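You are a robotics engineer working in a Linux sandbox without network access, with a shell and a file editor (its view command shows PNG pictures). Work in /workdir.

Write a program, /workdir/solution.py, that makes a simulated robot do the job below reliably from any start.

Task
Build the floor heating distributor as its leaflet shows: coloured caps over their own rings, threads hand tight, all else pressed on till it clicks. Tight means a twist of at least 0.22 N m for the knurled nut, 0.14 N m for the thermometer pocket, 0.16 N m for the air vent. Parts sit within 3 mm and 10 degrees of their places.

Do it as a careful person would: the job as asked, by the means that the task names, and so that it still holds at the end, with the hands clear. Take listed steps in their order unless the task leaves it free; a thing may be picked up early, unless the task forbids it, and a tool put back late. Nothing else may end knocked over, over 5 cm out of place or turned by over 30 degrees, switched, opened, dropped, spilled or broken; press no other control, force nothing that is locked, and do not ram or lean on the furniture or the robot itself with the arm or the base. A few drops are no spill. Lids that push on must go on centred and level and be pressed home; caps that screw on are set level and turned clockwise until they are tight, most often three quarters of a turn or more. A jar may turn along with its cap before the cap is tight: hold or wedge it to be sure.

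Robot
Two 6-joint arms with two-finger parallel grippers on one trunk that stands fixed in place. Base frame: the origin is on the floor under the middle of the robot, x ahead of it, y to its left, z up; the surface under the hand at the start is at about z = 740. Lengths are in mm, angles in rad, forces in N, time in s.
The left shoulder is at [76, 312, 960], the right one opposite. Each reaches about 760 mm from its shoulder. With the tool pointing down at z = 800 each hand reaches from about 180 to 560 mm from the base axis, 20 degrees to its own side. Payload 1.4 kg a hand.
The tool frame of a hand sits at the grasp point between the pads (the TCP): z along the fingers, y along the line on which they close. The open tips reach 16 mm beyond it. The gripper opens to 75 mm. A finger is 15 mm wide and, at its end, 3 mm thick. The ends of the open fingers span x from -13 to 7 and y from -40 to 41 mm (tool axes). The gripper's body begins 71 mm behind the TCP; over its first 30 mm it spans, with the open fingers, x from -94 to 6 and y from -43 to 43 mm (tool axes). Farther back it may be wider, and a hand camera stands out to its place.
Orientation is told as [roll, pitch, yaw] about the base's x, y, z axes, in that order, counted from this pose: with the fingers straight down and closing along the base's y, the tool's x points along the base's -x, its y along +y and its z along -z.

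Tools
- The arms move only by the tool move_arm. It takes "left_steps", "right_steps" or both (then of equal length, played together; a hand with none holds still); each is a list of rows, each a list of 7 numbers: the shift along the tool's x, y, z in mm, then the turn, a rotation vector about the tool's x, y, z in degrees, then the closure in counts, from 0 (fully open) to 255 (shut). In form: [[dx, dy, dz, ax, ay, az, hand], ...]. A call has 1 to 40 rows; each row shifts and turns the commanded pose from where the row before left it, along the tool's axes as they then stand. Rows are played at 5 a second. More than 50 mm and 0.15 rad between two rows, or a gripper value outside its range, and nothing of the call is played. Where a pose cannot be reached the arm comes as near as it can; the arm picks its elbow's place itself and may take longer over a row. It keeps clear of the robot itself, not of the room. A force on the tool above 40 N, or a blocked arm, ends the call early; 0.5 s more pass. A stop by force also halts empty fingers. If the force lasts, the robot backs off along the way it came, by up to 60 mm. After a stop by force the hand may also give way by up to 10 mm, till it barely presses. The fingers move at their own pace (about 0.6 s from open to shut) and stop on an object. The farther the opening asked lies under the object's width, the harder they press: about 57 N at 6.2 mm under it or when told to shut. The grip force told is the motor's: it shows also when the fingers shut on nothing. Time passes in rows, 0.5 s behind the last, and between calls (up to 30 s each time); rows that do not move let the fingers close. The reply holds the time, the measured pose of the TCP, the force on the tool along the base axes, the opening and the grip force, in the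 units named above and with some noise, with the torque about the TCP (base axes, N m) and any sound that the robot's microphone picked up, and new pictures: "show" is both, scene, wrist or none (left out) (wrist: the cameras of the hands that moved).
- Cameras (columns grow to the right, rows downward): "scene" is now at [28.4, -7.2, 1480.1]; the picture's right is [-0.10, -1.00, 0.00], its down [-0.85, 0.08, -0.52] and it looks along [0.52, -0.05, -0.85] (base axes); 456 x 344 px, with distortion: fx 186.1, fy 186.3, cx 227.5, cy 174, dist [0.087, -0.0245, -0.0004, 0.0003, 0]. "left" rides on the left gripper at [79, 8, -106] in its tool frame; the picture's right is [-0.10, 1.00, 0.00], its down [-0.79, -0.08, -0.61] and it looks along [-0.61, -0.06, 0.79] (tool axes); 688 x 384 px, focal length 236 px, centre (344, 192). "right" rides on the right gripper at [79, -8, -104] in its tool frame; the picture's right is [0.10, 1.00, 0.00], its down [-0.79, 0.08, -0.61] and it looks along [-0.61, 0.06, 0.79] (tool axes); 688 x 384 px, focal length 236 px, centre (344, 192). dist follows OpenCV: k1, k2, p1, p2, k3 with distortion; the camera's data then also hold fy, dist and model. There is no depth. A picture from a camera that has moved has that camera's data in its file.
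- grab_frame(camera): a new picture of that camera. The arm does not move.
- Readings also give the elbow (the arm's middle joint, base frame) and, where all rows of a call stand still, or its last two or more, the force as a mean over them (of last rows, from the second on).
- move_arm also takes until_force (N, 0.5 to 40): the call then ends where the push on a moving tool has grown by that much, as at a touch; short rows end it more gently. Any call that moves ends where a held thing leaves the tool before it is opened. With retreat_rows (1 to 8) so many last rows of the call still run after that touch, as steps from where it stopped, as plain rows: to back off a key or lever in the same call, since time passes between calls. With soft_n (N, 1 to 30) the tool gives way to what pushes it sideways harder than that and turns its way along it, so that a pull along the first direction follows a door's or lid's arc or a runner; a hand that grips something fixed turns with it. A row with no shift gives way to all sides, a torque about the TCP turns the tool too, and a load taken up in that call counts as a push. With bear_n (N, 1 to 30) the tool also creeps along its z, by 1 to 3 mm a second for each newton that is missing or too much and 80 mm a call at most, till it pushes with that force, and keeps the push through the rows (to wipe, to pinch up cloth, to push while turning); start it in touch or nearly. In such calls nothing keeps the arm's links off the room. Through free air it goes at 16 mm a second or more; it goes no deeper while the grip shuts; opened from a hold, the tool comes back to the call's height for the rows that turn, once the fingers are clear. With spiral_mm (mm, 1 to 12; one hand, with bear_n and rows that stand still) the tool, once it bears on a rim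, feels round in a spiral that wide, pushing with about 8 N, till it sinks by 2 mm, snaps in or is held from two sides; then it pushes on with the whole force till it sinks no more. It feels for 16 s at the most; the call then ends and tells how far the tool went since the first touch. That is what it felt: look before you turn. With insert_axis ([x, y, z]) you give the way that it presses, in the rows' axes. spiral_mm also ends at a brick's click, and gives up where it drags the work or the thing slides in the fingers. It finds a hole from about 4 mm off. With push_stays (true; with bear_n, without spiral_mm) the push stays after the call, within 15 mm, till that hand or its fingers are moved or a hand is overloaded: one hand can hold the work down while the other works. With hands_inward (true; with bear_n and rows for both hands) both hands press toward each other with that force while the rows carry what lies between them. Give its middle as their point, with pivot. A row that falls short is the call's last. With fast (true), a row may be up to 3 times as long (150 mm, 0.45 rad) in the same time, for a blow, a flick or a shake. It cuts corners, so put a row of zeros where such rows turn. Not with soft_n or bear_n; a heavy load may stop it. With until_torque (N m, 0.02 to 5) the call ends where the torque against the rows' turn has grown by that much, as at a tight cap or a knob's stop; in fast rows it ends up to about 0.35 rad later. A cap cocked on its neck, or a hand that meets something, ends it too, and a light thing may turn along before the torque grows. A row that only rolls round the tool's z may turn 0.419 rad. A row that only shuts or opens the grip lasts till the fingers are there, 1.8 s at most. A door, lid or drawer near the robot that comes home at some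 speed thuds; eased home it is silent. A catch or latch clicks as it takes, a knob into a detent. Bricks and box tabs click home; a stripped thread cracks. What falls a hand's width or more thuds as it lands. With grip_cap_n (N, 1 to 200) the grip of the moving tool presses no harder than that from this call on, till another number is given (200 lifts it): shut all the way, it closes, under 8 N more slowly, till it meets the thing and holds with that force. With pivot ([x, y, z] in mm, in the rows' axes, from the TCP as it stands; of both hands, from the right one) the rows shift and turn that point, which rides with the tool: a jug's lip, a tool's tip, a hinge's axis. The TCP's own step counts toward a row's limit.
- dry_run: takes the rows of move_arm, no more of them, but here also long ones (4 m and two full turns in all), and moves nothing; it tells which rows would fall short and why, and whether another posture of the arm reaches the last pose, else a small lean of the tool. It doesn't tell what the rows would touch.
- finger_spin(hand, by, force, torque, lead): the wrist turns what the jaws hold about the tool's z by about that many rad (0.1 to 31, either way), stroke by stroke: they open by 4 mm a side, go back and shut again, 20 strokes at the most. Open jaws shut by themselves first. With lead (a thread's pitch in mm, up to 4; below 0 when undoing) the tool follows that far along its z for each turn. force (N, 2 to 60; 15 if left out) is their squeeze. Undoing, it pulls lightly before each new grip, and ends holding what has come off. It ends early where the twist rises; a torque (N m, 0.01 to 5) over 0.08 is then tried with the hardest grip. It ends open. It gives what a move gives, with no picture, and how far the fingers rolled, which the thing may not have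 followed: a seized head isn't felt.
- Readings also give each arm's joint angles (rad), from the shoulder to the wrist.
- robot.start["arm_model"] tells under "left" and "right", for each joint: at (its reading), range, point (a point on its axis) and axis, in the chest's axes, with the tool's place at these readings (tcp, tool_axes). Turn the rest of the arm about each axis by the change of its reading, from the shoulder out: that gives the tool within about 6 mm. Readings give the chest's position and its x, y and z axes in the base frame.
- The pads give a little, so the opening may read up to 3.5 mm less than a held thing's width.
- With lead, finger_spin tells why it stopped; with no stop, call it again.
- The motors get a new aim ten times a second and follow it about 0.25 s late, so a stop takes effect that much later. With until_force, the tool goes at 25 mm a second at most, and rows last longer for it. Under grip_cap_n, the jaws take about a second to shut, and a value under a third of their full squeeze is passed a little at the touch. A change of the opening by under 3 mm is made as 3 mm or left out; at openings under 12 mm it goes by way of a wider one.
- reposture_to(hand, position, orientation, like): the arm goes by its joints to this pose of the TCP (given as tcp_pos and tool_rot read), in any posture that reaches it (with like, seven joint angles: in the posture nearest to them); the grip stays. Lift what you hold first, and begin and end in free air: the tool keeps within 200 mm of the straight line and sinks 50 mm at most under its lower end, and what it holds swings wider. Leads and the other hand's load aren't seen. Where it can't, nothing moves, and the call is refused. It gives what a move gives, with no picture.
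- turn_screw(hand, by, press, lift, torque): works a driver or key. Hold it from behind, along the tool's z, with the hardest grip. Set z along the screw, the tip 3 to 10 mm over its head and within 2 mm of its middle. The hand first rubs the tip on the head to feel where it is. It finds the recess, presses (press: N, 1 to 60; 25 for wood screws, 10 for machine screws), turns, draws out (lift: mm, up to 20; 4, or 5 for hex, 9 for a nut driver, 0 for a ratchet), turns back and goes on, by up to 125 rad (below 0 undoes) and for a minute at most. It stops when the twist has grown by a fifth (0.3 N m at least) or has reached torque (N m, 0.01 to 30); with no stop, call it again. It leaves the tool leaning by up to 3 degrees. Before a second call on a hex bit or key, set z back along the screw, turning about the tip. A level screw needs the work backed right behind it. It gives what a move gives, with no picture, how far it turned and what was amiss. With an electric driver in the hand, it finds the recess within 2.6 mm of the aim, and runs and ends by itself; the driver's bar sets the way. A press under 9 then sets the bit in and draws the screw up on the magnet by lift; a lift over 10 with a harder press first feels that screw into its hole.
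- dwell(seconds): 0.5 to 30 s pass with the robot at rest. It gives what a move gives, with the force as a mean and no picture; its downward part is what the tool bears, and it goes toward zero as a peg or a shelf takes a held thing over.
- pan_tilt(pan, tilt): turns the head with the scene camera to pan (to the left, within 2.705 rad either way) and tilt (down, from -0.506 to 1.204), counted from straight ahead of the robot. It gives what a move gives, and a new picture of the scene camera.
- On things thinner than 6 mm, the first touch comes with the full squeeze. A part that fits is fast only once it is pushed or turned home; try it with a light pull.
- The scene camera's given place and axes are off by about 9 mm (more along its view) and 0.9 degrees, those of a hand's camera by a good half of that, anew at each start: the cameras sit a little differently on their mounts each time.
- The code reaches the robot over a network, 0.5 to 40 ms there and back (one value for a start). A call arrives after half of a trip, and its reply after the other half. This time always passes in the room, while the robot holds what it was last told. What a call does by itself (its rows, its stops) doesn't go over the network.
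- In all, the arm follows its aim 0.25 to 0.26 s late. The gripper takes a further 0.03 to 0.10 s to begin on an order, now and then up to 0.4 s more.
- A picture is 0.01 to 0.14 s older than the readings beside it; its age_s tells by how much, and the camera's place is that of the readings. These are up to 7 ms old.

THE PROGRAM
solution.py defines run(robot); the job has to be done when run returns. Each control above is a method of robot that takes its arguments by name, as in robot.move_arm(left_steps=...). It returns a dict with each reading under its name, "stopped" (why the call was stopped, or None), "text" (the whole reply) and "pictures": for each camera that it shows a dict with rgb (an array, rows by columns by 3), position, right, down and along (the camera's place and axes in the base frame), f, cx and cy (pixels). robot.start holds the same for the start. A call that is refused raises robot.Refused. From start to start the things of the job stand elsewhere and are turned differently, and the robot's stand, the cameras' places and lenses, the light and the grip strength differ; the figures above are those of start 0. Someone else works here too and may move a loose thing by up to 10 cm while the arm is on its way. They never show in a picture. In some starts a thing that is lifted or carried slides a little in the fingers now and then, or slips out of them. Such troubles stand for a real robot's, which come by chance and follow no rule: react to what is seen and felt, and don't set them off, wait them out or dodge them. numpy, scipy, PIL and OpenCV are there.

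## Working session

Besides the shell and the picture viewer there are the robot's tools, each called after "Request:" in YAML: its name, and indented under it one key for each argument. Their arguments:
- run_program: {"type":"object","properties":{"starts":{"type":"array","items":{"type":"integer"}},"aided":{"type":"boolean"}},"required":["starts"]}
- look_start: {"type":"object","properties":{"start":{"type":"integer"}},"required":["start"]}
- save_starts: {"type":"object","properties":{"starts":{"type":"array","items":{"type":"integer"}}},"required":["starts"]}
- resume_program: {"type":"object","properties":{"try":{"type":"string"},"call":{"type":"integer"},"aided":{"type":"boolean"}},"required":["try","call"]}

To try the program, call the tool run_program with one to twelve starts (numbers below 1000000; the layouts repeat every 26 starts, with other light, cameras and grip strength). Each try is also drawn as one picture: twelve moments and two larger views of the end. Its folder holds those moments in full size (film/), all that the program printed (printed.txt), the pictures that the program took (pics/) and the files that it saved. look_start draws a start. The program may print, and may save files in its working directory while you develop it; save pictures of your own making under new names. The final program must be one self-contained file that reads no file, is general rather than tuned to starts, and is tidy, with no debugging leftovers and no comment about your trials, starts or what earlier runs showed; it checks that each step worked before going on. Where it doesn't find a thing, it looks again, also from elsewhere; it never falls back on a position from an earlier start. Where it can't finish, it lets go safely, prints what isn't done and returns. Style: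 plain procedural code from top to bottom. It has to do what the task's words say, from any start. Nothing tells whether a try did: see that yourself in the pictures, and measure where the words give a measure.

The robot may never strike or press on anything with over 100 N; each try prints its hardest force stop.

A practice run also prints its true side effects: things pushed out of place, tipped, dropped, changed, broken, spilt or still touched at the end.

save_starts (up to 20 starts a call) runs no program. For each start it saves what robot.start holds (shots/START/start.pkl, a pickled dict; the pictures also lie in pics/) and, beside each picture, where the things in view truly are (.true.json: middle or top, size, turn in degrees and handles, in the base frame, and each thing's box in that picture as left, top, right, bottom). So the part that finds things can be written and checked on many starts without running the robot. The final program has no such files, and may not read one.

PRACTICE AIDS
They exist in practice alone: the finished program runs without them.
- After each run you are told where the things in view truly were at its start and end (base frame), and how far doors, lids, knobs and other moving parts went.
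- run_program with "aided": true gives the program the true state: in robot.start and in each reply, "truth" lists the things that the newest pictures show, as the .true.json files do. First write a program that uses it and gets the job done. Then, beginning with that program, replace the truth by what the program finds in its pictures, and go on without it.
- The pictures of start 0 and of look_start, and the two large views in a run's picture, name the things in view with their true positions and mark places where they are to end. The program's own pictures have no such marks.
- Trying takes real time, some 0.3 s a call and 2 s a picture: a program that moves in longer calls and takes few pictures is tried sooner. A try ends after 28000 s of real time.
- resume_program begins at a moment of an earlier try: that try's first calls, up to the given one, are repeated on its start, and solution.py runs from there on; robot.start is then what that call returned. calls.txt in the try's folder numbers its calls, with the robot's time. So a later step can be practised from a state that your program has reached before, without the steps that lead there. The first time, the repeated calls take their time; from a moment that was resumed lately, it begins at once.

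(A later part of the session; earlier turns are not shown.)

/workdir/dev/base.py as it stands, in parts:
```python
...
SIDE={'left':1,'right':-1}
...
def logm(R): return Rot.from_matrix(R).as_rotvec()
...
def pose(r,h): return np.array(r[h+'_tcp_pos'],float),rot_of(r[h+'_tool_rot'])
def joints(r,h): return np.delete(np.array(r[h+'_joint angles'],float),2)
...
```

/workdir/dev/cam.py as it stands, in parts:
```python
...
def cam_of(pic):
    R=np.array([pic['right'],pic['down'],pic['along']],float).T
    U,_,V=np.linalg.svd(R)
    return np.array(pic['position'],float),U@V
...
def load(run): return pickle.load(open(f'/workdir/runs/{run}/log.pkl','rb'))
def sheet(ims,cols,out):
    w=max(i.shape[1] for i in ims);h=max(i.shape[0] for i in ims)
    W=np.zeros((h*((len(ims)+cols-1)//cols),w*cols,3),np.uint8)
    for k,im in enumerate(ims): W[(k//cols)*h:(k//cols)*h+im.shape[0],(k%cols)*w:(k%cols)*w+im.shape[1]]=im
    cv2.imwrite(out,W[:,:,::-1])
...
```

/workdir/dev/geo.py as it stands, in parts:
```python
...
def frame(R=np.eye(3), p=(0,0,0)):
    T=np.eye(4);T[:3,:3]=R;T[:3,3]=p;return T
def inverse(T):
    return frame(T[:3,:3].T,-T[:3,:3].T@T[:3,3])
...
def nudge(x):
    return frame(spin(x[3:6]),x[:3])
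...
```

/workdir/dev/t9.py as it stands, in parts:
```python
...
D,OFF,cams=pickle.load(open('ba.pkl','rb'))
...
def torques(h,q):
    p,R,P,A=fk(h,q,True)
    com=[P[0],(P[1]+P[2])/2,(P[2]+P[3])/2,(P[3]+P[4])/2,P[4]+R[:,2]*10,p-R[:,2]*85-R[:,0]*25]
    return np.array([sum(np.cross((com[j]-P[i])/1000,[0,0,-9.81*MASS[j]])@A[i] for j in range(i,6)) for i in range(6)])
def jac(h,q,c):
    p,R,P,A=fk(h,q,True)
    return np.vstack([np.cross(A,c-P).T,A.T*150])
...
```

```bash
cd /workdir; cat dev/geo.py dev/models.py dev/t6.py dev/cam.py
```

```text
import numpy as np, cv2
from scipy.spatial.transform import Rotation
def spin(v):
    return cv2.Rodrigues(np.asarray(v,float))[0]
def frame(R=np.eye(3), p=(0,0,0)):
    T=np.eye(4);T[:3,:3]=R;T[:3,3]=p;return T
def inverse(T):
    return frame(T[:3,:3].T,-T[:3,:3].T@T[:3,3])
def carry(T,P):
    return np.asarray(P,float)@T[:3,:3].T+T[:3,3]
def nudge(x):
    return frame(spin(x[3:6]),x[:3])
def unit(v):
    v=np.asarray(v,float);return v/(np.linalg.norm(v,axis=-1,keepdims=True)+1e-12)
def lathe(stuff,profile,T=np.eye(4),sides=24):
    a=(np.arange(sides)+.5)*2*np.pi/sides
    k=1.004 if sides>8 else 1/np.cos(np.pi/sides)
    ring=lambda r,h: carry(T,np.c_[k*r*np.cos(a),k*r*np.sin(a),np.full(sides,h)])
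    return [(stuff,ring(*p),ring(*q)) for p,q in zip(profile,profile[1:]) if q[1]>p[1]]
def box(stuff,x0,x1,y0,y1,z0,z1,T=np.eye(4)):
    ring=lambda z: carry(T,[[x0,y0,z],[x1,y0,z],[x1,y1,z],[x0,y1,z]])
    return [(stuff,ring(z0),ring(z1))]
def bore(r,h,T=np.eye(4),up=1):
    return lathe('bore',[(r,h-.05),(r,h+.05)],T)
def solid(pieces):
    planes,first,ends,faces,stuff,balls=[],[],[],[],[],[]
    for name,lo,hi in pieces:
        n=len(lo);nxt=np.roll(np.arange(n),-1);mid=(lo.mean(0)+hi.mean(0))/2
        side=unit(np.cross(lo[nxt]+hi[nxt]-lo-hi,hi+hi[nxt]-lo-lo[nxt]))
        top=unit(np.cross(hi-hi.mean(0),hi[nxt]-hi.mean(0)).sum(0))
        bottom=-unit(np.cross(lo-lo.mean(0),lo[nxt]-lo.mean(0)).sum(0))
        normals=np.vstack([side,top,bottom]);at=np.vstack([lo,hi[0],lo[0]])
        normals*=np.sign(((at-mid)*normals).sum(1))[:,None]
        side,top,bottom=normals[:n],np.tile(normals[n],(n,1)),np.tile(normals[n+1],(n,1))
        first.append(sum(map(len,planes)));planes.append(np.c_[normals,(normals*at).sum(1)])
        balls.append([*mid,np.linalg.norm(np.vstack([lo,hi])-mid,axis=1).max()])
        parts=[(hi,hi[nxt],top,side)]+([] if name=='bore' else [(lo,lo[nxt],bottom,side),(lo[nxt],hi[nxt],side,side[nxt])])
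        for A,B,f,g in parts:
            ends.append(np.stack([A,B],1));faces.append(np.stack([f,g],1));stuff+=[name]*n
    faces=np.vstack(faces)
    return dict(pieces=pieces,planes=planes,balls=np.array(balls),ends=np.vstack(ends),faces=faces,stuff=np.array(stuff),
                sharp=(faces[:,0]*faces[:,1]).sum(1)<.75)
def hidden(shape,P,eye,slack=.25):
    """which points the shape hides from the eye"""
    out=np.zeros(len(P),bool);V=eye-P
    VV=(V*V).sum(1)[:,None];C=shape['balls'][:,:3]
    t=np.clip((V@C.T-(V*P).sum(1)[:,None])/VV,0,1)
    d2=(P*P).sum(1)[:,None]-2*P@C.T+(C*C).sum(1)+2*t*((V*P).sum(1)[:,None]-V@C.T)+t*t*VV
    near=d2<shape['balls'][:,3]**2
    for k in np.flatnonzero(near.any(0)):
        i=np.flatnonzero(near[:,k]&~out);N=shape['planes'][k]
        gap=N[:,3]-slack-P[i]@N[:,:3].T;rate=V[i]@N[:,:3].T+1e-9
        t=gap/rate
        enter=np.where(rate<0,t,0).max(1);leave=np.where(rate>0,t,1).min(1)
        out[i[np.maximum(enter,0)<np.minimum(leave,1)]]=True
    return out
def project(pic,X):
    z=np.maximum(X[...,2:],1.);x=X[...,:2]/z
    if 'dist' in pic:
        r2=np.minimum((x**2).sum(-1,keepdims=True),4);x=x*(1+pic['dist'][0]*r2+pic['dist'][1]*r2*r2)
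    return x*[pic['f'],pic.get('fy',pic['f'])]+[pic['cx']-.5,pic['cy']-.5]
def outline(shape,T,pic,step=2.5,others=()):
    """visible edge samples; T: shape -> camera"""
    eye=inverse(T)[:3,3];E=shape['ends'];mid=E.mean(1)
    facing=(shape['faces']*(eye-mid)[:,None]).sum(2)>0
    rim=facing[:,0]!=facing[:,1]
    keep=rim|(facing.all(1)&shape['sharp'])
    keep&=(shape['stuff']!='bore')|facing[:,0]
    idx=np.flatnonzero(keep);X=carry(T,E[idx])
    length=np.linalg.norm(E[idx,1]-E[idx,0],axis=1)*pic['f']/np.maximum(X[:,:,2].mean(1),60)
    seen=np.linalg.norm(np.diff(project(pic,X),axis=1)[:,0],axis=1)
    run=np.r_[0,np.cumsum(np.where(X[:,:,2].min(1)>30,np.minimum(seen,3*length),length))]/step
    at=np.arange(.5,run[-1]);k=np.searchsorted(run,at)-1
    idx,part=idx[k],(at-run[k])/(run[k+1]-run[k])
    P=E[idx,0]+part[:,None]*(E[idx,1]-E[idx,0]);X=carry(T,P);uv=project(pic,X)
    h,w=pic['rgb'].shape[:2]
    ok=(X[:,2]>25)&(uv[:,0]>2)&(uv[:,0]<w-3)&(uv[:,1]>2)&(uv[:,1]<h-3)
    if 'mask' in pic: ok[ok]=~pic['mask'][uv[ok,1].round().astype(int),uv[ok,0].round().astype(int)]
    ok[ok]=~hidden(shape,P[ok],eye)
    for other,To in others:
        ok[ok]=~hidden(other,carry(inverse(To),X[ok]),inverse(To)[:3,3],-.5)
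    idx,part,P,uv=idx[ok],part[ok],P[ok],uv[ok]
    along=project(pic,carry(T,P+.2*unit(E[idx,1]-E[idx,0])))-uv
    normal=unit(along[:,::-1]*[1,-1])
    outward=project(pic,carry(T,P+.2*shape['faces'][idx].sum(1)))-uv
    normal*=np.where((normal*outward).sum(1)<0,-1,1)[:,None]
    return dict(P=P,uv=uv,normal=normal,stuff=shape['stuff'][idx],rim=rim[idx],idx=idx,part=part)
def slopes(pic):
    if 'slopes' not in pic:
        lab=cv2.cvtColor(pic['rgb'].astype(np.float32)/255,cv2.COLOR_RGB2Lab)
        lab=cv2.GaussianBlur(lab,(0,0),.7)*np.float32([1,1.5,1.5])
        pic['slopes']=[cv2.Scharr(lab,-1,1,0)/32,cv2.Scharr(lab,-1,0,1)/32]
    return pic['slopes']
def sample(img,uv):
    uv=uv.astype(np.float32)
    return cv2.remap(img,uv[...,0],uv[...,1],cv2.INTER_CUBIC,borderMode=cv2.BORDER_CONSTANT)
def crossings(pic,uv,normal,reach):
    """edges met along each normal: offsets and strengths"""
    s=np.arange(-reach,reach+.1,.5);at=uv[:,None]+s[None,:,None]*normal[:,None]
    gx,gy=(sample(g,at) for g in slopes(pic));nx,ny=normal[:,0,None,None],normal[:,1,None,None]
    g=np.linalg.norm(gx*nx+gy*ny,axis=2);across=np.linalg.norm(gy*nx-gx*ny,axis=2)[:,1:-1]
    a,b,c=g[:,:-2],g[:,1:-1],g[:,2:]
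    peak=(b>a)&(b>=c)
    offset=s[1:-1]+np.where(peak,.25*(a-c)/np.minimum(a-2*b+c,-1e-6),0)
    return offset,np.where(peak,np.clip(b-1.5*across-.4,0,None)/(b+3),0)
def draw(pic,items,sc=2):
    im=cv2.resize(pic['rgb'],None,fx=sc,fy=sc,interpolation=cv2.INTER_CUBIC)
    for uv,col in items:
        for u in uv: cv2.circle(im,tuple(((u+.5)*sc-.5).round().astype(int)),0 if sc<3 else 1,col,-1)
    return im
from geo import *
D0=dict(pitch=61.,bw=18.,bh=38.,bz=57.,bl=182.,br=182.,hl=152.,hr=152.,hr_r=5.5,hl_r=5.5,sr=12.5,si=8.2,sh=13.,oz=33.,o_hex=9.,o1=28.,o2=47.,o3=69.,o_r=6.,ring=8.3,
 vz=38.,vr=15.,v1=240.,v2=252.,vhex=16.,sy=215.,nr=8.,nz=61.,qr=4.,qz=70.,plug=13.,plug_l=6.,ring0=28.5,
 mx0=-155.,mx1=165.,my0=-420.,my1=470.,mt=9.,
 Ax=-100.,Ay=397.,Aw=45.,Az=28.,Ah=30.,Ar=8.5,Bx=-70.,By=296.,Bw=18.,Bz=32.,Br=6.,Cx=-129.,Cy=226.,Cw=15.,Cz=35.,Cr=3.5,Dx=-65.,Dy=-245.,Dw=18.,Dz=17.,Dr=6.,
 i_r0=8.,i_h0=24.,i_rf=11.5,i_hf=27.,i_r1=7.,i_h1=46.,i_r2=4.,
 n_r=16.5,n_i=7.5,c_r=17.3,c_h=20.,c_t=14.5,p_r=5.5,p_h=28.,p_f=12.,p_i=3.,d_s=2.8,d_h=31.,d_r=21.,
 a_r0=5.,a_h0=9.,a_r1=8.,a_h1=16.,a_r=15.5,a_h2=53.,a_r2=13.,a_h3=55.,a_r3=3.8,v_r=8.5,v_h=13.,v_t=6.,v_i=4.)
def manifold(D):
    g=type('D',(),D);p=[]
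    p+=box('steel',-g.bw,g.bw,-g.br,g.bl,g.bz-g.bh,g.bz)
    for k,name in enumerate(('red','yellow','green','blue')):
        y=(1.5-k)*g.pitch;T=frame(p=(0,y,g.bz))
        p+=lathe('brass',[(g.sr,0),(g.sr,g.sh)],T)+bore(g.si,g.sh,T)
        T=frame(spin([0,-np.pi/2,0]),(0,y,g.oz))
        p+=lathe('brass',[(g.o_hex,g.bw),(g.o_hex,g.o1)],T,6)+lathe(name,[(g.ring,g.ring0),(g.ring,g.o2)],T)+lathe('brass',[(g.o_r,g.o2),(g.o_r,g.o3)],T)
    p+=bore(g.hl_r,g.bz,frame(p=(0,g.hl,0)))+bore(g.hr_r,g.bz,frame(p=(0,-g.hr,0)))
    T=frame(spin([-np.pi/2,0,0]),(0,0,g.vz))
    p+=lathe('brass',[(g.vr,g.bl),(g.vr,g.v1)],T)+lathe('brass',[(g.vhex,g.v1),(g.vhex,g.v2)],T,6)
    p+=lathe('brass',[(g.plug,-g.br-g.plug_l),(g.plug,-g.br)],T,6)
    T=frame(p=(0,g.sy,0))
    p+=lathe('brass',[(g.nr,g.vz),(g.nr,g.nz)],T)+box('steel',-g.qr,g.qr,-g.qr,g.qr,g.nz,g.qz,T)
    return p
def board(D):
    g=type('D',(),D);p=box('mat',g.mx0,g.mx1,g.my0,g.my1,-g.mt,0)
    for n in 'ABCD':
        x,y,w,z,r=(D[n+k] for k in 'xywzr')
        p+=box('wood',x-w,x+w,y-w,y+w,0,z)
        for dx,dy in ([(a*g.Ah,b*g.Ah) for a in (1,-1) for b in (1,-1)] if n=='A' else [(0,0)]):
            p+=bore(r,z,frame(p=(x+dx,y+dy,0)))
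    return p
def part(D,name):
    g=type('D',(),D)
    if name=='insert': return lathe('brass',[(g.i_r0,0),(g.i_r0,g.i_h0),(g.i_rf,g.i_h0),(g.i_rf,g.i_hf),(g.i_r1,g.i_hf),(g.i_r1,g.i_h1)])+lathe('steel',[(g.i_r2,g.i_h1),(g.i_r2,60)]),60
    if name=='nut': return lathe('steel',[(g.n_r,0),(g.n_r,18)])+bore(g.n_i,18),18
    if name in ('red','green','blue','yellow'): return lathe(name,[(g.c_r,0),(g.c_r,g.c_h),(g.c_t,23)]),23
    if name=='pocket': return lathe('brass',[(g.p_r,0),(g.p_r,g.p_h)])+lathe('brass',[(g.p_f,g.p_h),(g.p_f,42)],sides=6)+bore(g.p_i,42),42
    if name=='dial': return lathe('steel',[(g.d_s,0),(g.d_s,g.d_h),(g.d_r,g.d_h),(g.d_r,44)]),44
    if name=='vent': return lathe('brass',[(g.a_r0,0),(g.a_r0,g.a_h0),(g.a_r1,g.a_h0),(g.a_r,g.a_h1),(g.a_r,g.a_h2),(g.a_r2,g.a_h3),(g.a_r3,g.a_h3),(g.a_r3,66)]),66
    if name=='tip': return lathe('black',[(g.v_r,0),(g.v_r,g.v_h),(g.v_t,16)]),16
def kind(n):
    for k,v in (('insert','insert'),('nut','nut'),('pocket','pocket'),('dial','dial'),('air vent','vent'),('vent cap','tip'),('red','red'),('green','green'),('blue','blue'),('yellow','yellow'),('handle','handle'),('board','board')):
        if k in n: return v
from cam import *
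from models import *
import glob
def hand_masks(L):
    M={}
    for h in SIDE:
        ims=[r['pictures'][h]['rgb'] for r in L if h in r['pictures'] and r[h+'_gripper_width']>74]
        a=np.percentile(np.array(ims)[:,:,:,:].astype(np.float32).std(3)+0,80,axis=0)
        s=np.array(ims).mean(3); m=((np.percentile(s,70,axis=0)<80)&(a<6)).astype(np.uint8)
        m[:150]=0
        m=cv2.morphologyEx(m,cv2.MORPH_OPEN,np.ones((3,3)));m=cv2.morphologyEx(m,cv2.MORPH_CLOSE,np.ones((15,15)))
        m[300:,170:520]=1
        M[h]=cv2.dilate(m,np.ones((7,7)))>0
    return M
def truth_all(s):
    import json
    seen={}
    for c in ['scene','left','right']:
        for t in json.load(open(f'/workdir/shots/{s}/pics/000_{c}.true.json'))['things']: seen[(t['name'],tuple(t['centre']))]=t
    return list(seen.values())
def scene(D,s,M):
    p=[(n,carry(M,a),carry(M,b)) for n,a,b in manifold(D)+board(D)]
    for t in truth_all(s):
        k=kind(t['name'])
        if t['tilt'] in (0,180) and k not in ('handle','board'):
            q,H=part(D,k);T=frame(spin([np.pi*(t['tilt']==180),0,0]),t['centre'])@frame(p=(0,0,-H/2));T[2,3]=t['foot_top_z'][t['tilt']==180]
            p+=[(n,carry(T,a),carry(T,b)) for n,a,b in q]
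    return solid(p)
def coarse(pic,o,R=25):
    gx,gy=slopes(pic);maps=[]
    for k in range(8):
        nx,ny=np.cos(k*np.pi/8),np.sin(k*np.pi/8)
        g=np.linalg.norm(gx*nx+gy*ny,axis=2);t=np.linalg.norm(gy*nx-gx*ny,axis=2)
        m=np.clip(g-1.5*t-.4,0,None)/(g+3);m=cv2.GaussianBlur(m,(0,0),1.2);m=m-cv2.blur(m,(15,15))
        if 'mask' in pic: m[pic['mask']]=0
        maps.append(np.pad(m,R+40))
    return np.array(maps)
def fit_cam(pic,shape,C,search=True):
    """C: camera->world"""
    if search:
        o=outline(shape,inverse(C),pic,5);R=24;maps=coarse(pic,o,R);best=[]
        for a in np.radians(np.arange(-5,5.1,1.)):
          for dz in (-8,0,8):
            C2=C@nudge([0,0,dz,0,0,a]);uv=project(pic,carry(inverse(C2),o['P'])).round().astype(int)+40
            b=(np.arctan2(o['normal'][:,1],o['normal'][:,0])/(np.pi/8)).round().astype(int)%8
            S=np.zeros((2*R+1,2*R+1),np.float32)
            for k,(u,v) in zip(b,uv):
                if 0<=u<768 and 0<=v<464: S+=maps[k,v:v+2*R+1,u:u+2*R+1]
            j,i=np.unravel_index(S.argmax(),S.shape);best.append((S.max(),C2@nudge([0,0,0,(j-R)/280,-(i-R)/280,0])))
        best.sort(key=lambda a:-a[0])
        res=[fit_cam(pic,shape,c,False) for _,c in best[:3]]
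        return max(res,key=lambda r:r[1])
    for sig in (5,3,2,1.2,.8,.8):
        o=outline(shape,inverse(C),pic,3)
        if len(o['P'])<30: return C,0,o
        off,st=crossings(pic,o['uv'],o['normal'],3*sig+1)
        J=np.array([((project(pic,carry(inverse(C@nudge(e)),o['P']))-o['uv'])*o['normal']).sum(1) for e in np.diag([.1]*3+[.001]*3)]).T
        x=np.zeros(6)
        for it in range(6):
            d=off-(J@x)[:,None];w=st*np.exp(-.5*(d/sig)**2);W=w.sum(1);r=(w*d).sum(1)/(W+1e-9);W=W/(W+.1)
            x+=np.linalg.solve(J.T@(J*W[:,None])+np.eye(6)*1e-3,J.T@(W*r))
        C=C@nudge(x*([.1]*3+[.001]*3))
    return C,w.max(1).mean(),o
if __name__=='__main__':
    OFF={0:(688,-62),8:(688,-62),3:(688,-162),21:(638,38)}
    out=[]
    for s in map(int,sys.argv[1].split(',')):
        L=load(f'007_start{s}');M=hand_masks(L);sh=scene(D0,s,frame(p=(*OFF[s],749)));ims=[]
        for k,r in enumerate(L):
            for h,pic in r['pictures'].items():
                pic['mask']=M[h];c,R=cam_of(pic);C0=frame(R,c)
                C,sc,o=fit_cam(pic,sh,C0)
                print(s,k,h,'%.2f'%sc,len(o['P']),C[:3,3]-c,np.degrees(logm(C[:3,:3]@R.T)))
                im=draw(pic,[(o['uv'],(255,0,255))],1)[::-1,::-1].copy();cv2.putText(im,f'{k} {sc:.2f}',(3,15),0,.6,(255,255,0),2);ims.append(im[100:])
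                out.append((s,k,h,C,sc));pic.pop('slopes')
        sheet(ims[::3],3,'/workdir/v/a.png')
    pickle.dump(out,open('cams.pkl','wb'))
from base import *
import cv2
def cam_of(pic):
    R=np.array([pic['right'],pic['down'],pic['along']],float).T
    U,_,V=np.linalg.svd(R)
    return np.array(pic['position'],float),U@V
def proj(pic,P,T=None):
    c,R=T if T is not None else cam_of(pic)
    X=(np.asarray(P,float)-c)@R
    x=X[...,:2]/X[...,2:]
    if 'dist' in pic:
        r2=(x**2).sum(-1,keepdims=True);k=pic['dist'];x=x*(1+k[0]*r2+k[1]*r2*r2)
    return x*[pic['f'],pic.get('fy',pic['f'])]+[pic['cx'],pic['cy']]
def load(run): return pickle.load(open(f'/workdir/runs/{run}/log.pkl','rb'))
def sheet(ims,cols,out):
    w=max(i.shape[1] for i in ims);h=max(i.shape[0] for i in ims)
    W=np.zeros((h*((len(ims)+cols-1)//cols),w*cols,3),np.uint8)
    for k,im in enumerate(ims): W[(k//cols)*h:(k//cols)*h+im.shape[0],(k%cols)*w:(k%cols)*w+im.shape[1]]=im
    cv2.imwrite(out,W[:,:,::-1])
def crop(rgb,uv,half,sc,txt='',rot=True):
    im=cv2.getRectSubPix(rgb,(2*half,2*half),(float(uv[0]),float(uv[1])))
    im=cv2.resize(im,None,fx=sc,fy=sc,interpolation=cv2.INTER_CUBIC)
    if rot: im=im[::-1,::-1].copy()
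    cv2.putText(im,txt,(3,12),0,0.45,(255,0,255),1)
    return im
```

View /workdir/start0/pics/000_scene.png

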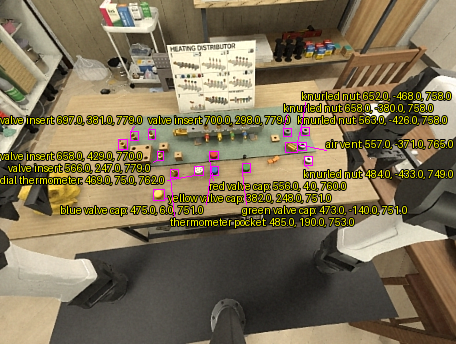

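```bash
cd /workdir/dev; cat t9b.py t10.py; cat ../solution.py; python -c "
from cam import *
L=load('007_start0')
ims=[r['pictures'][h]['rgb'] for r in L for h in r['pictures']]
print(len(ims))
sheet([ims[i] for i in (2,8,20,28)],2,'/workdir/v/a.png')
"
```

```text
from t6 import *
from scipy.optimize import least_squares
exec(open('t9.py').read().split('for s in OFF')[0].split('least_squares')[1])
for s in OFF:
    L=load(f'007_start{s}')
    for h in SIDE:
        data=[]
        for k,r in enumerate(L):
            if h in r['pictures']:
                pic=r['pictures'][h];c,R=cam_of(pic);q=joints(r,h);p,Rt=pose(r,h);q=ik(h,p,Rt)[0]
                data.append((cams[s,k],q,np.tanh((q-joints(L[k-1],h))/.02),torques(h,q),inverse(frame(Rt,p))@frame(R,c)))
        Mn=frame(data[0][4][:3,:3],np.median([d[4][:3,3] for d in data],0))
        sg=np.r_[[.04]*6,[7]*3,[.012]*3,[3]*3,[.02]*3,[.004,.004,.004,.015,.015,.015],[.002]*6]
        def res(z,on):
            x=z*sg*on;o=[]
            for C,q,dr,tq,_ in data:
                p,R=fk(h,q+x[:6]+x[18:24]*tq+x[24:30]*dr);B=frame(p=(60,300*SIDE[h],920))
                T=B@nudge(x[12:18])@inverse(B)@frame(R,p)@nudge(x[6:12])@Mn
                o.append(np.r_[C[:3,3]-T[:3,3],logm(C[:3,:3]@T[:3,:3].T)*150])
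            return np.r_[np.ravel(o),z*.3]
        print(s,h,Mn[:3,3],np.std([d[4][:3,3] for d in data],0))
        for nm,on in (('omb',np.r_[[1]*18,[0]*12]),('+sag',np.r_[[1]*24,[0]*6]),('+lash',np.ones(30))):
            S=least_squares(res,np.zeros(30),args=(on,),loss='soft_l1',f_scale=.4);r=S.fun[:-30].reshape(-1,6);ok=np.abs(r).max(1)<3;x=S.x*sg
            print('  %-6s'%nm,ok.sum(),np.sqrt((r[ok]**2).mean(0)))
        print('     off',np.degrees(x[:6]),'mount',x[6:9],np.degrees(x[9:12]),'base',x[12:15],np.degrees(x[15:18]),'\n     sag',np.degrees(x[18:24]),'lash',np.degrees(x[24:]))
from cam import *
from geo import *
from scipy.optimize import least_squares
L=load('008_start8');r=L[4];pic=r['pictures']['left'];p,R=pose(r,'left');c,Rc=cam_of(pic)
M=inverse(frame(R,p))@frame(Rc,c);print(M, np.degrees(Rot.from_matrix(M[:3,:3]).as_euler('xyz')),logm(M[:3,:3]))
r2=L[12];p,R=pose(r2,'right');c,Rc=cam_of(r2['pictures']['right']);M2=inverse(frame(R,p))@frame(Rc,c);print(M2.round(4),logm(M2[:3,:3]))
M[:3,3]+=[1,.3,0]
F={1:dict(tip=[(345,509),(418,502),(490,496)],kink=[(286,444),(378,442),(467,432)],mid=[(122,315),(237,305),(353,290)],top=[(76,237),(198,230),(338,224)],inn=[(233,287),(353,279),(481,270)],far=[(351,492),(423,485)],plate=[(41,203),(179,185)]),
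-1:dict(tip=[(641,485),(571,490),(498,496)],kink=[(699,412),(612,418),(522,428)],mid=[(866,247),(757,253),(640,259)],top=[(888,204),(771,209),(648,217)],itop=[(768,211),(645,217)],inn=[(743,254),(629,261),(510,270)],far=[(626,457),(558,465)])}
px=lambda X,Y:np.array([687.5-130-X/2.3,383.5-Y/2.3])
for s in F:
    for n,o in F[s].items():
        S=least_squares(lambda P:np.concatenate([project(pic,carry(inverse(M),P+[0,s*w/2,0]))-px(*u) for u,w in zip(o,(75,37.3,0))]),[0,0,0.]);print(s,n,S.x,np.abs(S.fun).max().round(2))
for s,pts in ((1,[(351,492),(349,450),(343,400),(335,340),(325,280),(315,226)]),(-1,[(626,457),(625,400),(626,300),(628,200),(627,140)])):
    for u in pts:
        d=M[:3,:3]@np.r_[(px(*u)-[343.5,191.5])/235.9,1];print(s,[(M[:3,3]+d*(s*y-M[1,3])/d[1]).round(1) for y in (37.5,39)])
import sys; sys.path.insert(0,'/workdir/dev')
from arm import *
def run(robot):
    t0=time.time();sys.stdout=open('out.txt','w')
    A=Arms(robot);D=np.radians
    A.go('left',[250,480,980],tool(0,0),show=None);A.go('right',[250,-480,980],tool(0,0),show=None)
    for h in SIDE:
        s=SIDE[h]
        A.go(h,[420,250*s,900],tool(0,0),show=None)
        A.go(h,[330,200*s,850],tool(D(-30*s),D(-25)),show=None)
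        for g in (0,64,128,192,255): A.go(h,[330,200*s,850],tool(D(-30*s),D(-25)),g=g,still=4)
        A.go(h,[420,250*s,900],tool(0,0),show=None,g=0)
    A.go('left',[480,80,880],tool(0,D(30)),show=None)
    A.go('right',[440,-110,930],tool(D(85),D(25)))
    A.go('right',[400,-70,950],tool(D(85),D(35)))
    A.go('right',[480,-80,930],tool(D(95),D(35)))
    A.go('right',[440,-50,990],tool(D(90),D(15)))
    A.go('right',[440,-110,930],tool(D(85),D(25)),show=None)
    A.go('left',[480,80,880],tool(0,D(30)),show=None,g=255,still=4)
    A.go('right',[480,-50,930],tool(D(85),D(35)))
    A.go('right',[420,-70,950],tool(D(85),D(35)))
    A.save();print('T1',time.time(),time.time()-t0,flush=True)
34
```

View /workdir/v/a.png

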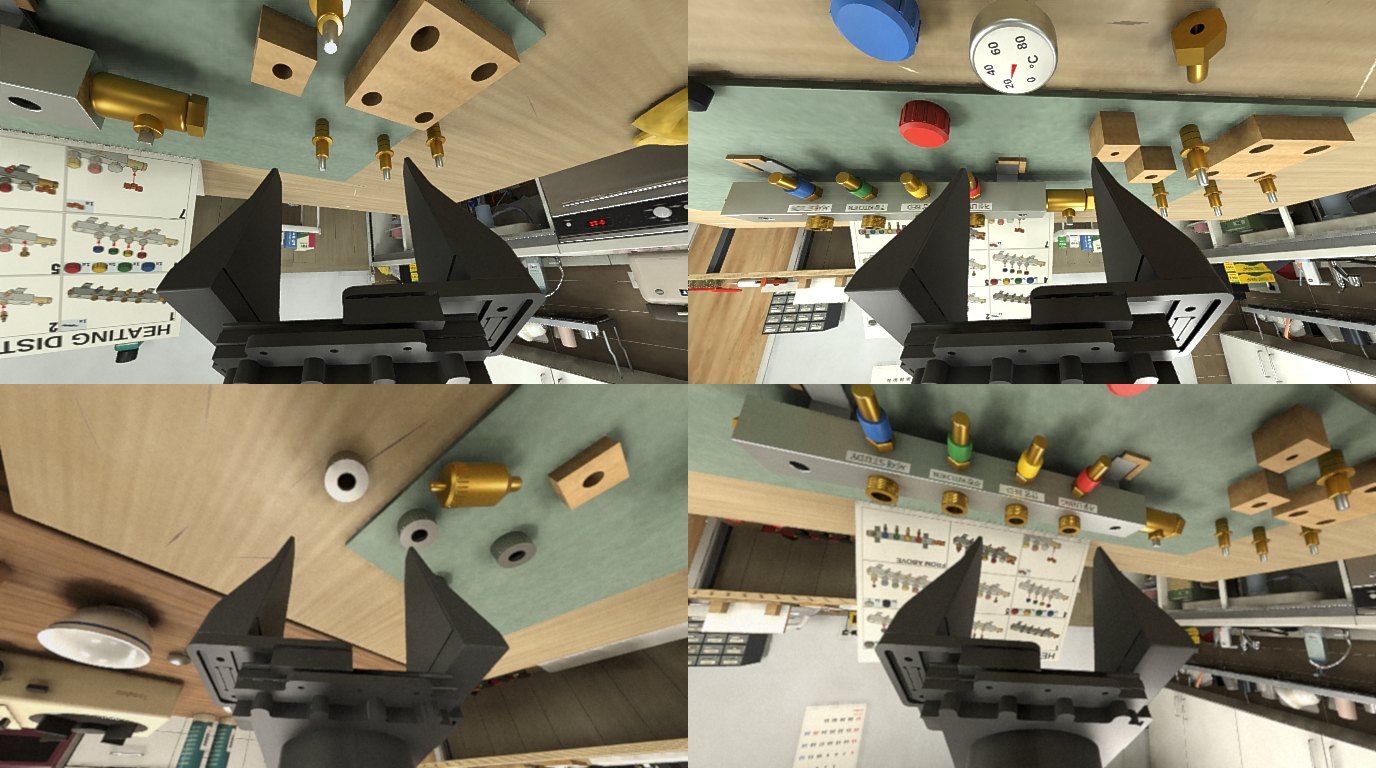

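```bash
cd /workdir; python -c "
import json,collections
names=collections.Counter()
for s in range(26):
  for c in ['scene','left','right']:
    j=json.load(open(f'shots/{s}/pics/000_{c}.true.json'))
    for t in j['things']:
        names[t['name']]+=1
        if 'board' in t['name'] or 'manif' in t['name']: print(s,t)
print(names); print({k:v for k,v in j.items() if k!='things'})
"; cat runs/008_start8/calls.txt | head -5; ls runs/008_start8; cd dev; python -c "
import pickle
D,OFF,c=pickle.load(open('ba.pkl','rb'))
print({k:round(float(v),1) for k,v in D.items()},OFF)"
```

```text
Counter({'knurled nut': 312, 'valve insert': 300, 'red valve cap': 78, 'yellow valve cap': 78, 'green valve cap': 78, 'blue valve cap': 78, 'thermometer pocket': 78, 'dial thermometer': 78, 'air vent': 78, 'vent cap': 78, 'butterfly handle': 12})
{'time_s': 0.0}
1 1.1 s move_arm
2 2.3 s move_arm
3 4.9 s move_arm
4 6.9 s move_arm
5 8.4 s move_arm
calls.txt
film
film.png
log.pkl
out.txt
pics
printed.txt
solution.py
{'pitch': 62.0, 'bw': 20.1, 'bh': 39.2, 'bz': 55.4, 'bl': 185.1, 'br': 184.8, 'hl': 155.0, 'hr': 154.9, 'hr_r': 5.9, 'hl_r': 5.9, 'sr': 11.9, 'si': 7.3, 'sh': 14.3, 'oz': 31.3, 'o_hex': 8.3, 'o1': 32.8, 'o2': 51.3, 'o3': 69.8, 'o_r': 6.1, 'ring': 9.3, 'vz': 35.7, 'vr': 15.4, 'v1': 241.2, 'v2': 252.7, 'vhex': 15.1, 'sy': 218.1, 'nr': 8.6, 'nz': 59.4, 'qr': 3.4, 'qz': 69.2, 'plug': 12.5, 'plug_l': 0.8, 'ring0': 33.2, 'mx0': -159.7, 'mx1': 168.1, 'my0': -424.1, 'my1': 474.1, 'mt': 9.0, 'Ax': -99.8, 'Ay': 405.1, 'Aw': 46.8, 'Az': 25.9, 'Ah': 29.9, 'Ar': 8.4, 'Bx': -69.9, 'By': 300.1, 'Bw': 18.6, 'Bz': 29.7, 'Br': 6.4, 'Cx': -130.0, 'Cy': 230.1, 'Cw': 15.4, 'Cz': 32.9, 'Cr': 3.4, 'Dx': -65.0, 'Dy': -245.0, 'Dw': 18.5, 'Dz': 13.5, 'Dr': 6.1, 'i_r0': 7.3, 'i_h0': 27.8, 'i_rf': 11.4, 'i_hf':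 27.1, 'i_r1': 6.7, 'i_h1': 45.8, 'i_r2': 3.7, 'n_r': 17.0, 'n_i': 7.1, 'c_r': 18.1, 'c_h': 19.8, 'c_t': 15.2, 'p_r': 5.5, 'p_h': 28.0, 'p_f': 12.0, 'p_i': 3.0, 'd_s': 2.8, 'd_h': 30.6, 'd_r': 20.3, 'a_r0': 5.0, 'a_h0': 9.4, 'a_r1': 7.3, 'a_h1': 17.7, 'a_r': 15.8, 'a_h2': 53.9, 'a_r2': 15.9, 'a_h3': 53.9, 'a_r3': 3.4, 'v_r': 8.3, 'v_h': 14.0, 'v_t': 6.8, 'v_i': 4.0} {0: array([ 6.89992150e+02, -6.50607534e+01,  1.25607991e-01]), 8: array([ 6.89926949e+02, -6.50369204e+01,  1.74659753e-01]), 3: array([ 6.90049150e+02, -1.67840237e+02,  3.71467709e-02]), 21: array([6.39936389e+02, 3.50053580e+01, 1.89915689e-01])}
```

```bash
cd /workdir/dev; cat t9.py | head -16; cat > f1.py <<'E'
from cam import *
ims=[];out={}
for s in (0,3,8,21):
    L=load(f'007_start{s}')
    for h in SIDE:
        a=np.array([r['pictures'][h]['rgb'] for r in L if h in r['pictures'] and r[h+'_gripper_width']>74])
        out[s,h]=a
        m=np.percentile(a[:8].max(3),75,axis=0).astype(np.uint8)
        if s in (0,21): ims.append(cv2.resize(np.dstack([(255*(m/255.)**.6).astype(np.uint8)]*3)[120:,110:580],None,fx=1.5,fy=1.5))
sheet(ims,2,'/workdir/v/a.png')
E
python f1.py
```

```text
from t6 import *
from scipy.optimize import least_squares
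D,OFF,cams=pickle.load(open('ba.pkl','rb'))
MASS=[0,1.47,0.98,0.47,0.40,0.9]
def torques(h,q):
    p,R,P,A=fk(h,q,True)
    com=[P[0],(P[1]+P[2])/2,(P[2]+P[3])/2,(P[3]+P[4])/2,P[4]+R[:,2]*10,p-R[:,2]*85-R[:,0]*25]
    return np.array([sum(np.cross((com[j]-P[i])/1000,[0,0,-9.81*MASS[j]])@A[i] for j in range(i,6)) for i in range(6)])
def jac(h,q,c):
    p,R,P,A=fk(h,q,True)
    return np.vstack([np.cross(A,c-P).T,A.T*150])
for s in OFF:
    L=load(f'007_start{s}')
    for h in SIDE:
        rows=[]
        for k,r in enumerate(L):
```

View /workdir/v/a.png

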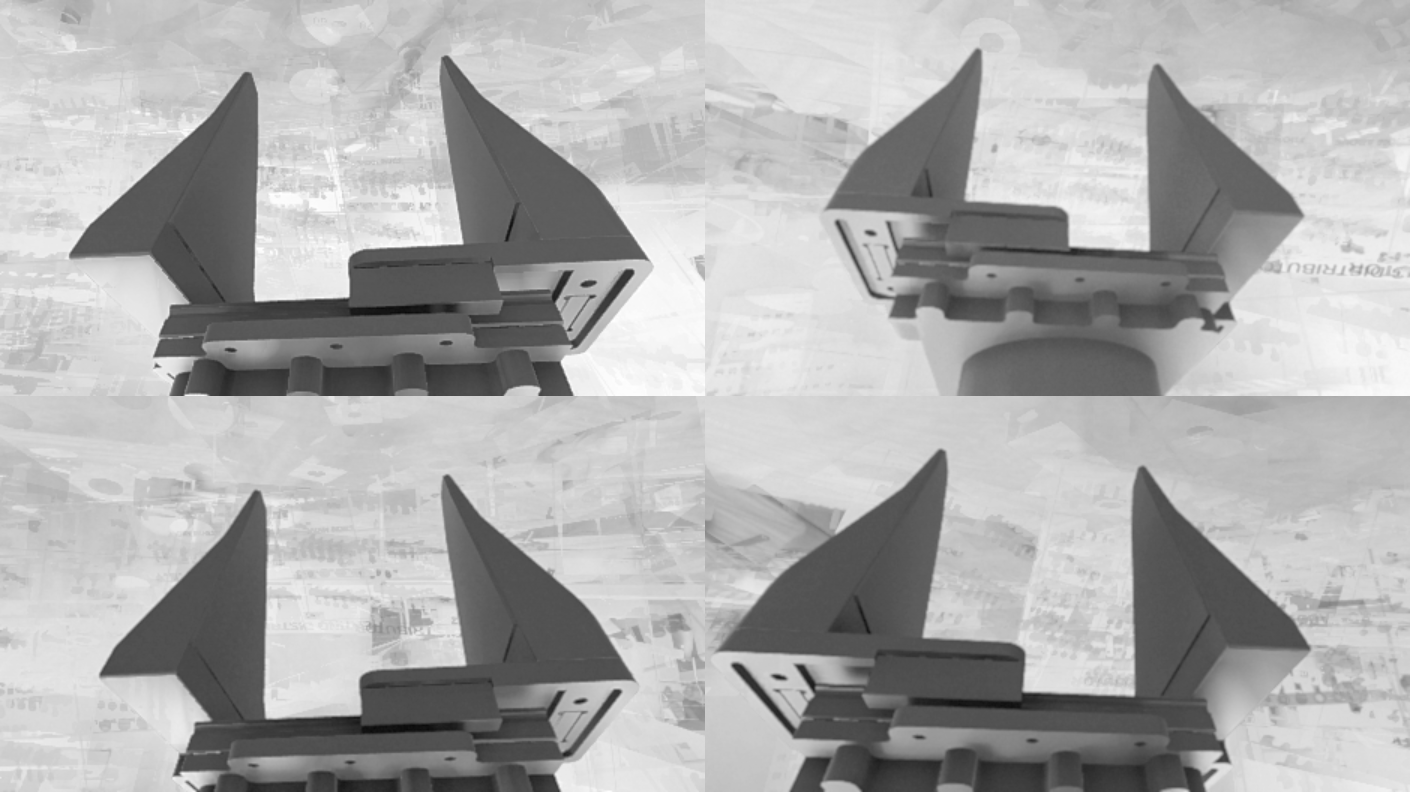

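```bash
cd /workdir/dev; export OMP_NUM_THREADS=1 OPENBLAS_NUM_THREADS=1; sed -n 16,40p t9.py; cat > f2.py <<'E'
from t6 import *
from scipy.optimize import least_squares
exec(open('t9.py').read().split('for s in OFF')[0].split('least_squares')[1])
out={}
for s in OFF:
    L=load(f'007_start{s}')
    for h in SIDE:
        data=[]
        for k,r in enumerate(L):
            if h in r['pictures']:
                pic=r['pictures'][h];c,R=cam_of(pic);q=joints(r,h);p,Rt=pose(r,h);q=ik(h,p,Rt)[0]
                data.append((cams[s,k],q,np.tanh((q-joints(L[k-1],h))/.02),torques(h,q),inverse(frame(Rt,p))@frame(R,c)))
        Mn=frame(data[0][4][:3,:3],np.median([d[4][:3,3] for d in data],0))
        sg=np.r_[[.04]*6,[7]*3,[.012]*3,[3]*3,[.02]*3,[.004,.004,.004,.015,.015,.015],[.002]*6]
        def res(z):
            x=z*sg;o=[]
            for C,q,dr,tq,_ in data:
                p,R=fk(h,q+x[:6]+x[18:24]*tq+x[24:30]*dr);B=frame(p=(60,300*SIDE[h],920))
                T=B@nudge(x[12:18])@inverse(B)@frame(R,p)@Mn@nudge(x[6:12])
                o.append(np.r_[C[:3,3]-T[:3,3],logm(C[:3,:3]@T[:3,:3].T)*150])
            return np.r_[np.ravel(o),z*.3]
        S=least_squares(res,np.zeros(30),loss='soft_l1',f_scale=.4);r=S.fun[:-30].reshape(-1,6);ok=np.abs(r).max(1)<3;x=S.x*sg
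        cov=np.linalg.inv(S.jac.T@S.jac)*.3**2
        print(s,h,ok.sum(),np.sqrt((r[ok]**2).mean(0)),Mn[:3,3],np.degrees(Rot.from_matrix(Mn[:3,:3]).as_euler('xyz')))
        print('     off',np.degrees(x[:6]),'mount',x[6:9],np.degrees(x[9:12]),'sd',(np.sqrt(np.diag(cov))*sg)[6:9],'base',x[12:15],np.degrees(x[15:18]),'\n     sag',np.degrees(x[18:24]),'lash',np.degrees(x[24:]))
        a=np.array([r['pictures'][h]['rgb'] for r in L if h in r['pictures'] and r[h+'_gripper_width']>74])
        out[s,h]=(Mn,Mn@nudge(x[6:12]),np.percentile(a.max(3),75,axis=0).astype(np.uint8))
pickle.dump(out,open('mounts.pkl','wb'))
E
python f2.py
```

```text
        for k,r in enumerate(L):
            if h in r['pictures']:
                pic=r['pictures'][h];c,R=cam_of(pic);C=cams[s,k];q=joints(r,h);qp=joints(L[k-1],h)
                e=np.r_[C[:3,3]-c,logm(C[:3,:3]@R.T)*150]
                J=jac(h,q,c);Rt=pose(r,h)[1]
                Jm=np.zeros((6,6));Jm[:3,:3]=Rt;Jm[3:,3:]=Rt*150
                Jb=np.zeros((6,6));Jb[:3,:3]=np.eye(3);Jb[:3,3:]=np.cross(np.eye(3),c-[60,300*SIDE[h],960]).T;Jb[3:,3:]=np.eye(3)*150
                tq=torques(h,q)
                rows.append((e,J,Jm,Jb,J*tq,J*np.tanh(tq/.05),J*np.tanh((q-qp)/.02),J*q))
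        e=np.concatenate([r[0] for r in rows])
        print(s,h,len(rows),'raw',np.sqrt((e.reshape(-1,6)**2).mean(0)))
        for nm,use in (('off+mount',(1,2)),('+base',(1,2,3)),('+sag',(1,2,4)),('+lash_g',(1,2,5)),('+lash_dir',(1,2,6)),('+gain',(1,2,7)),('+sag+lg',(1,2,4,5)),('all',(1,2,4,5,6))):
            A=np.vstack([np.hstack([r[u] for u in use]) for r in rows])
            sig={1:[.03]*6,2:[5]*3+[.01]*3,3:[3]*3+[.01]*3,4:[.01,.005,.005,.03,.03,.03],5:[.01]*6,6:[.01]*6,7:[.02]*6};sg=np.concatenate([sig[u] for u in use])
            x=np.linalg.solve(A.T@A+np.diag(.25/sg**2),A.T@e);res=(e-A@x).reshape(-1,6)
            print('   %-10s'%nm,np.sqrt((res**2).mean(0)),np.degrees(x[12:]) if len(use)>2 and nm!='+base' and nm!='all' else '', np.r_[np.degrees(x[:6]),x[6:9],np.degrees(x[9:12])] if nm=='all' else '')
0 left 17 [0.22 0.59 0.27 0.18 0.25 0.35] [  79.22    7.4  -105.84] [-37.7    0.09  95.43]
     off [-0.11 -0.23 -0.14  1.25 -0.94  1.68] mount [2.32 1.76 2.63] [ 0.3  -0.14 -0.35] sd [1.49 0.74 0.48] base [ 4.52  3.11 -1.81] [ 0.07 -0.51  0.03] 
     sag [-0.    0.04  0.04  0.15  0.06  0.02] lash [-0.   -0.06  0.01 -0.   -0.07 -0.03]
0 right 17 [0.29 0.72 0.31 0.18 0.29 0.27] [  79.13   -7.56 -103.97] [-37.68   0.03  84.28]
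     off [-0.03  0.55 -0.99 -0.25 -0.62  2.3 ] mount [ -5.24   6.03 -13.4 ] [-0.19 -0.12  0.25] sd [1.55 0.81 0.49] base [ 1.07 -3.13  1.2 ] [ 0.08 -1.34 -0.01] 
     sag [-0.    0.04  0.24  0.16  0.77  0.  ] lash [-0.02 -0.07 -0.04  0.   -0.08 -0.01]
8 left 17 [0.3  0.37 0.25 0.16 0.16 0.3 ] [  79.4     7.2  -105.95] [-37.73  -0.02  95.64]
     off [-0.1  -0.08 -0.26 -0.29 -0.42 -0.26] mount [-0.06 -1.   -0.7 ] [0.01 0.09 0.1 ] sd [1.44 0.67 0.48] base [ 0.23  0.39 -0.96] [ 0.1  -0.65  0.02] 
     sag [ 0.    0.02  0.14  0.27  0.14 -0.  ] lash [-0.01 -0.02 -0.   -0.   -0.05  0.01]
8 right 16 [0.24 0.66 0.3  0.17 0.28 0.26] [  79.14   -7.69 -106.34] [-37.66   0.02  84.41]
     off [-0.17 -0.31  0.5   0.16 -1.47 -2.53] mount [-4.57  0.45 -4.89] [0.36 0.71 0.34] sd [1.75 0.84 0.45] base [ 3.36 -0.28 -2.81] [-0.08 -1.16 -0.04] 
     sag [-0.    0.05  0.06  0.16  0.49  0.  ] lash [-0.   -0.03 -0.03 -0.02 -0.11 -0.01]
3 left 10 [0.56 0.9  0.63 0.45 0.33 0.64] [  79.32    7.77 -105.85] [-37.88  -0.04  95.58]
     off [-0.33 -0.45  1.   -1.89 -0.86  1.59] mount [-3.36  6.25 -2.61] [ 0.47 -0.12 -0.17] sd [1.45 0.88 0.61] base [-3.65  1.72  0.4 ] [-0.08 -0.71  0.08] 
     sag [ 0.    0.07 -0.09  0.39 -1.52  0.02] lash [ 0.06 -0.04 -0.04  0.08 -0.13 -0.07]
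3 right 10 [1.23 0.84 0.84 0.53 0.35 1.22] [  79.49   -7.5  -106.54] [-37.84  -0.04  84.45]
     off [ 0.23 -0.4   0.03 -1.26  1.41  0.16] mount [-1.91  0.26  8.23] [0.08 0.52 0.46] sd [1.61 0.89 0.51] base [-8.13  2.32 -0.96] [ 0.07 -0.58  0.06] 
     sag [ 0.    0.07 -0.07  0.22  1.81 -0.01] lash [ 0.04 -0.04 -0.02 -0.01 -0.08  0.03]
21 left 17 [0.44 0.6  0.27 0.26 0.21 0.28] [  80.16    8.03 -106.27] [-37.76  -0.05  95.53]
     off [ 0.03  0.19 -0.66 -3.12  0.41  2.84] mount [-1.06 -5.64 -3.02] [ 0.26  0.12 -0.12] sd [1.55 0.69 0.53] base [-15.6    1.53  -0.3 ] [-0.12 -0.95 -0.01] 
     sag [-0.    0.05  0.06  0.29  0.17 -0.  ] lash [ 0.03 -0.03  0.01  0.04 -0.12  0.01]
21 right 15 [0.66 0.89 0.43 0.22 0.25 0.26] [  79.55   -8.   -106.66] [-37.73  -0.04  84.4 ]
     off [-0.01 -0.21 -0.3   3.58  0.18 -2.17] mount [2.23 5.36 1.85] [0.47 0.56 0.11] sd [1.56 1.27 0.69] base [13.1   4.13 -7.38] [-0.12 -0.63 -0.  ] 
     sag [ 0.    0.05  0.04  0.2   1.01 -0.  ] lash [-0.03 -0.03 -0.06 -0.04 -0.05 -0.06]
```

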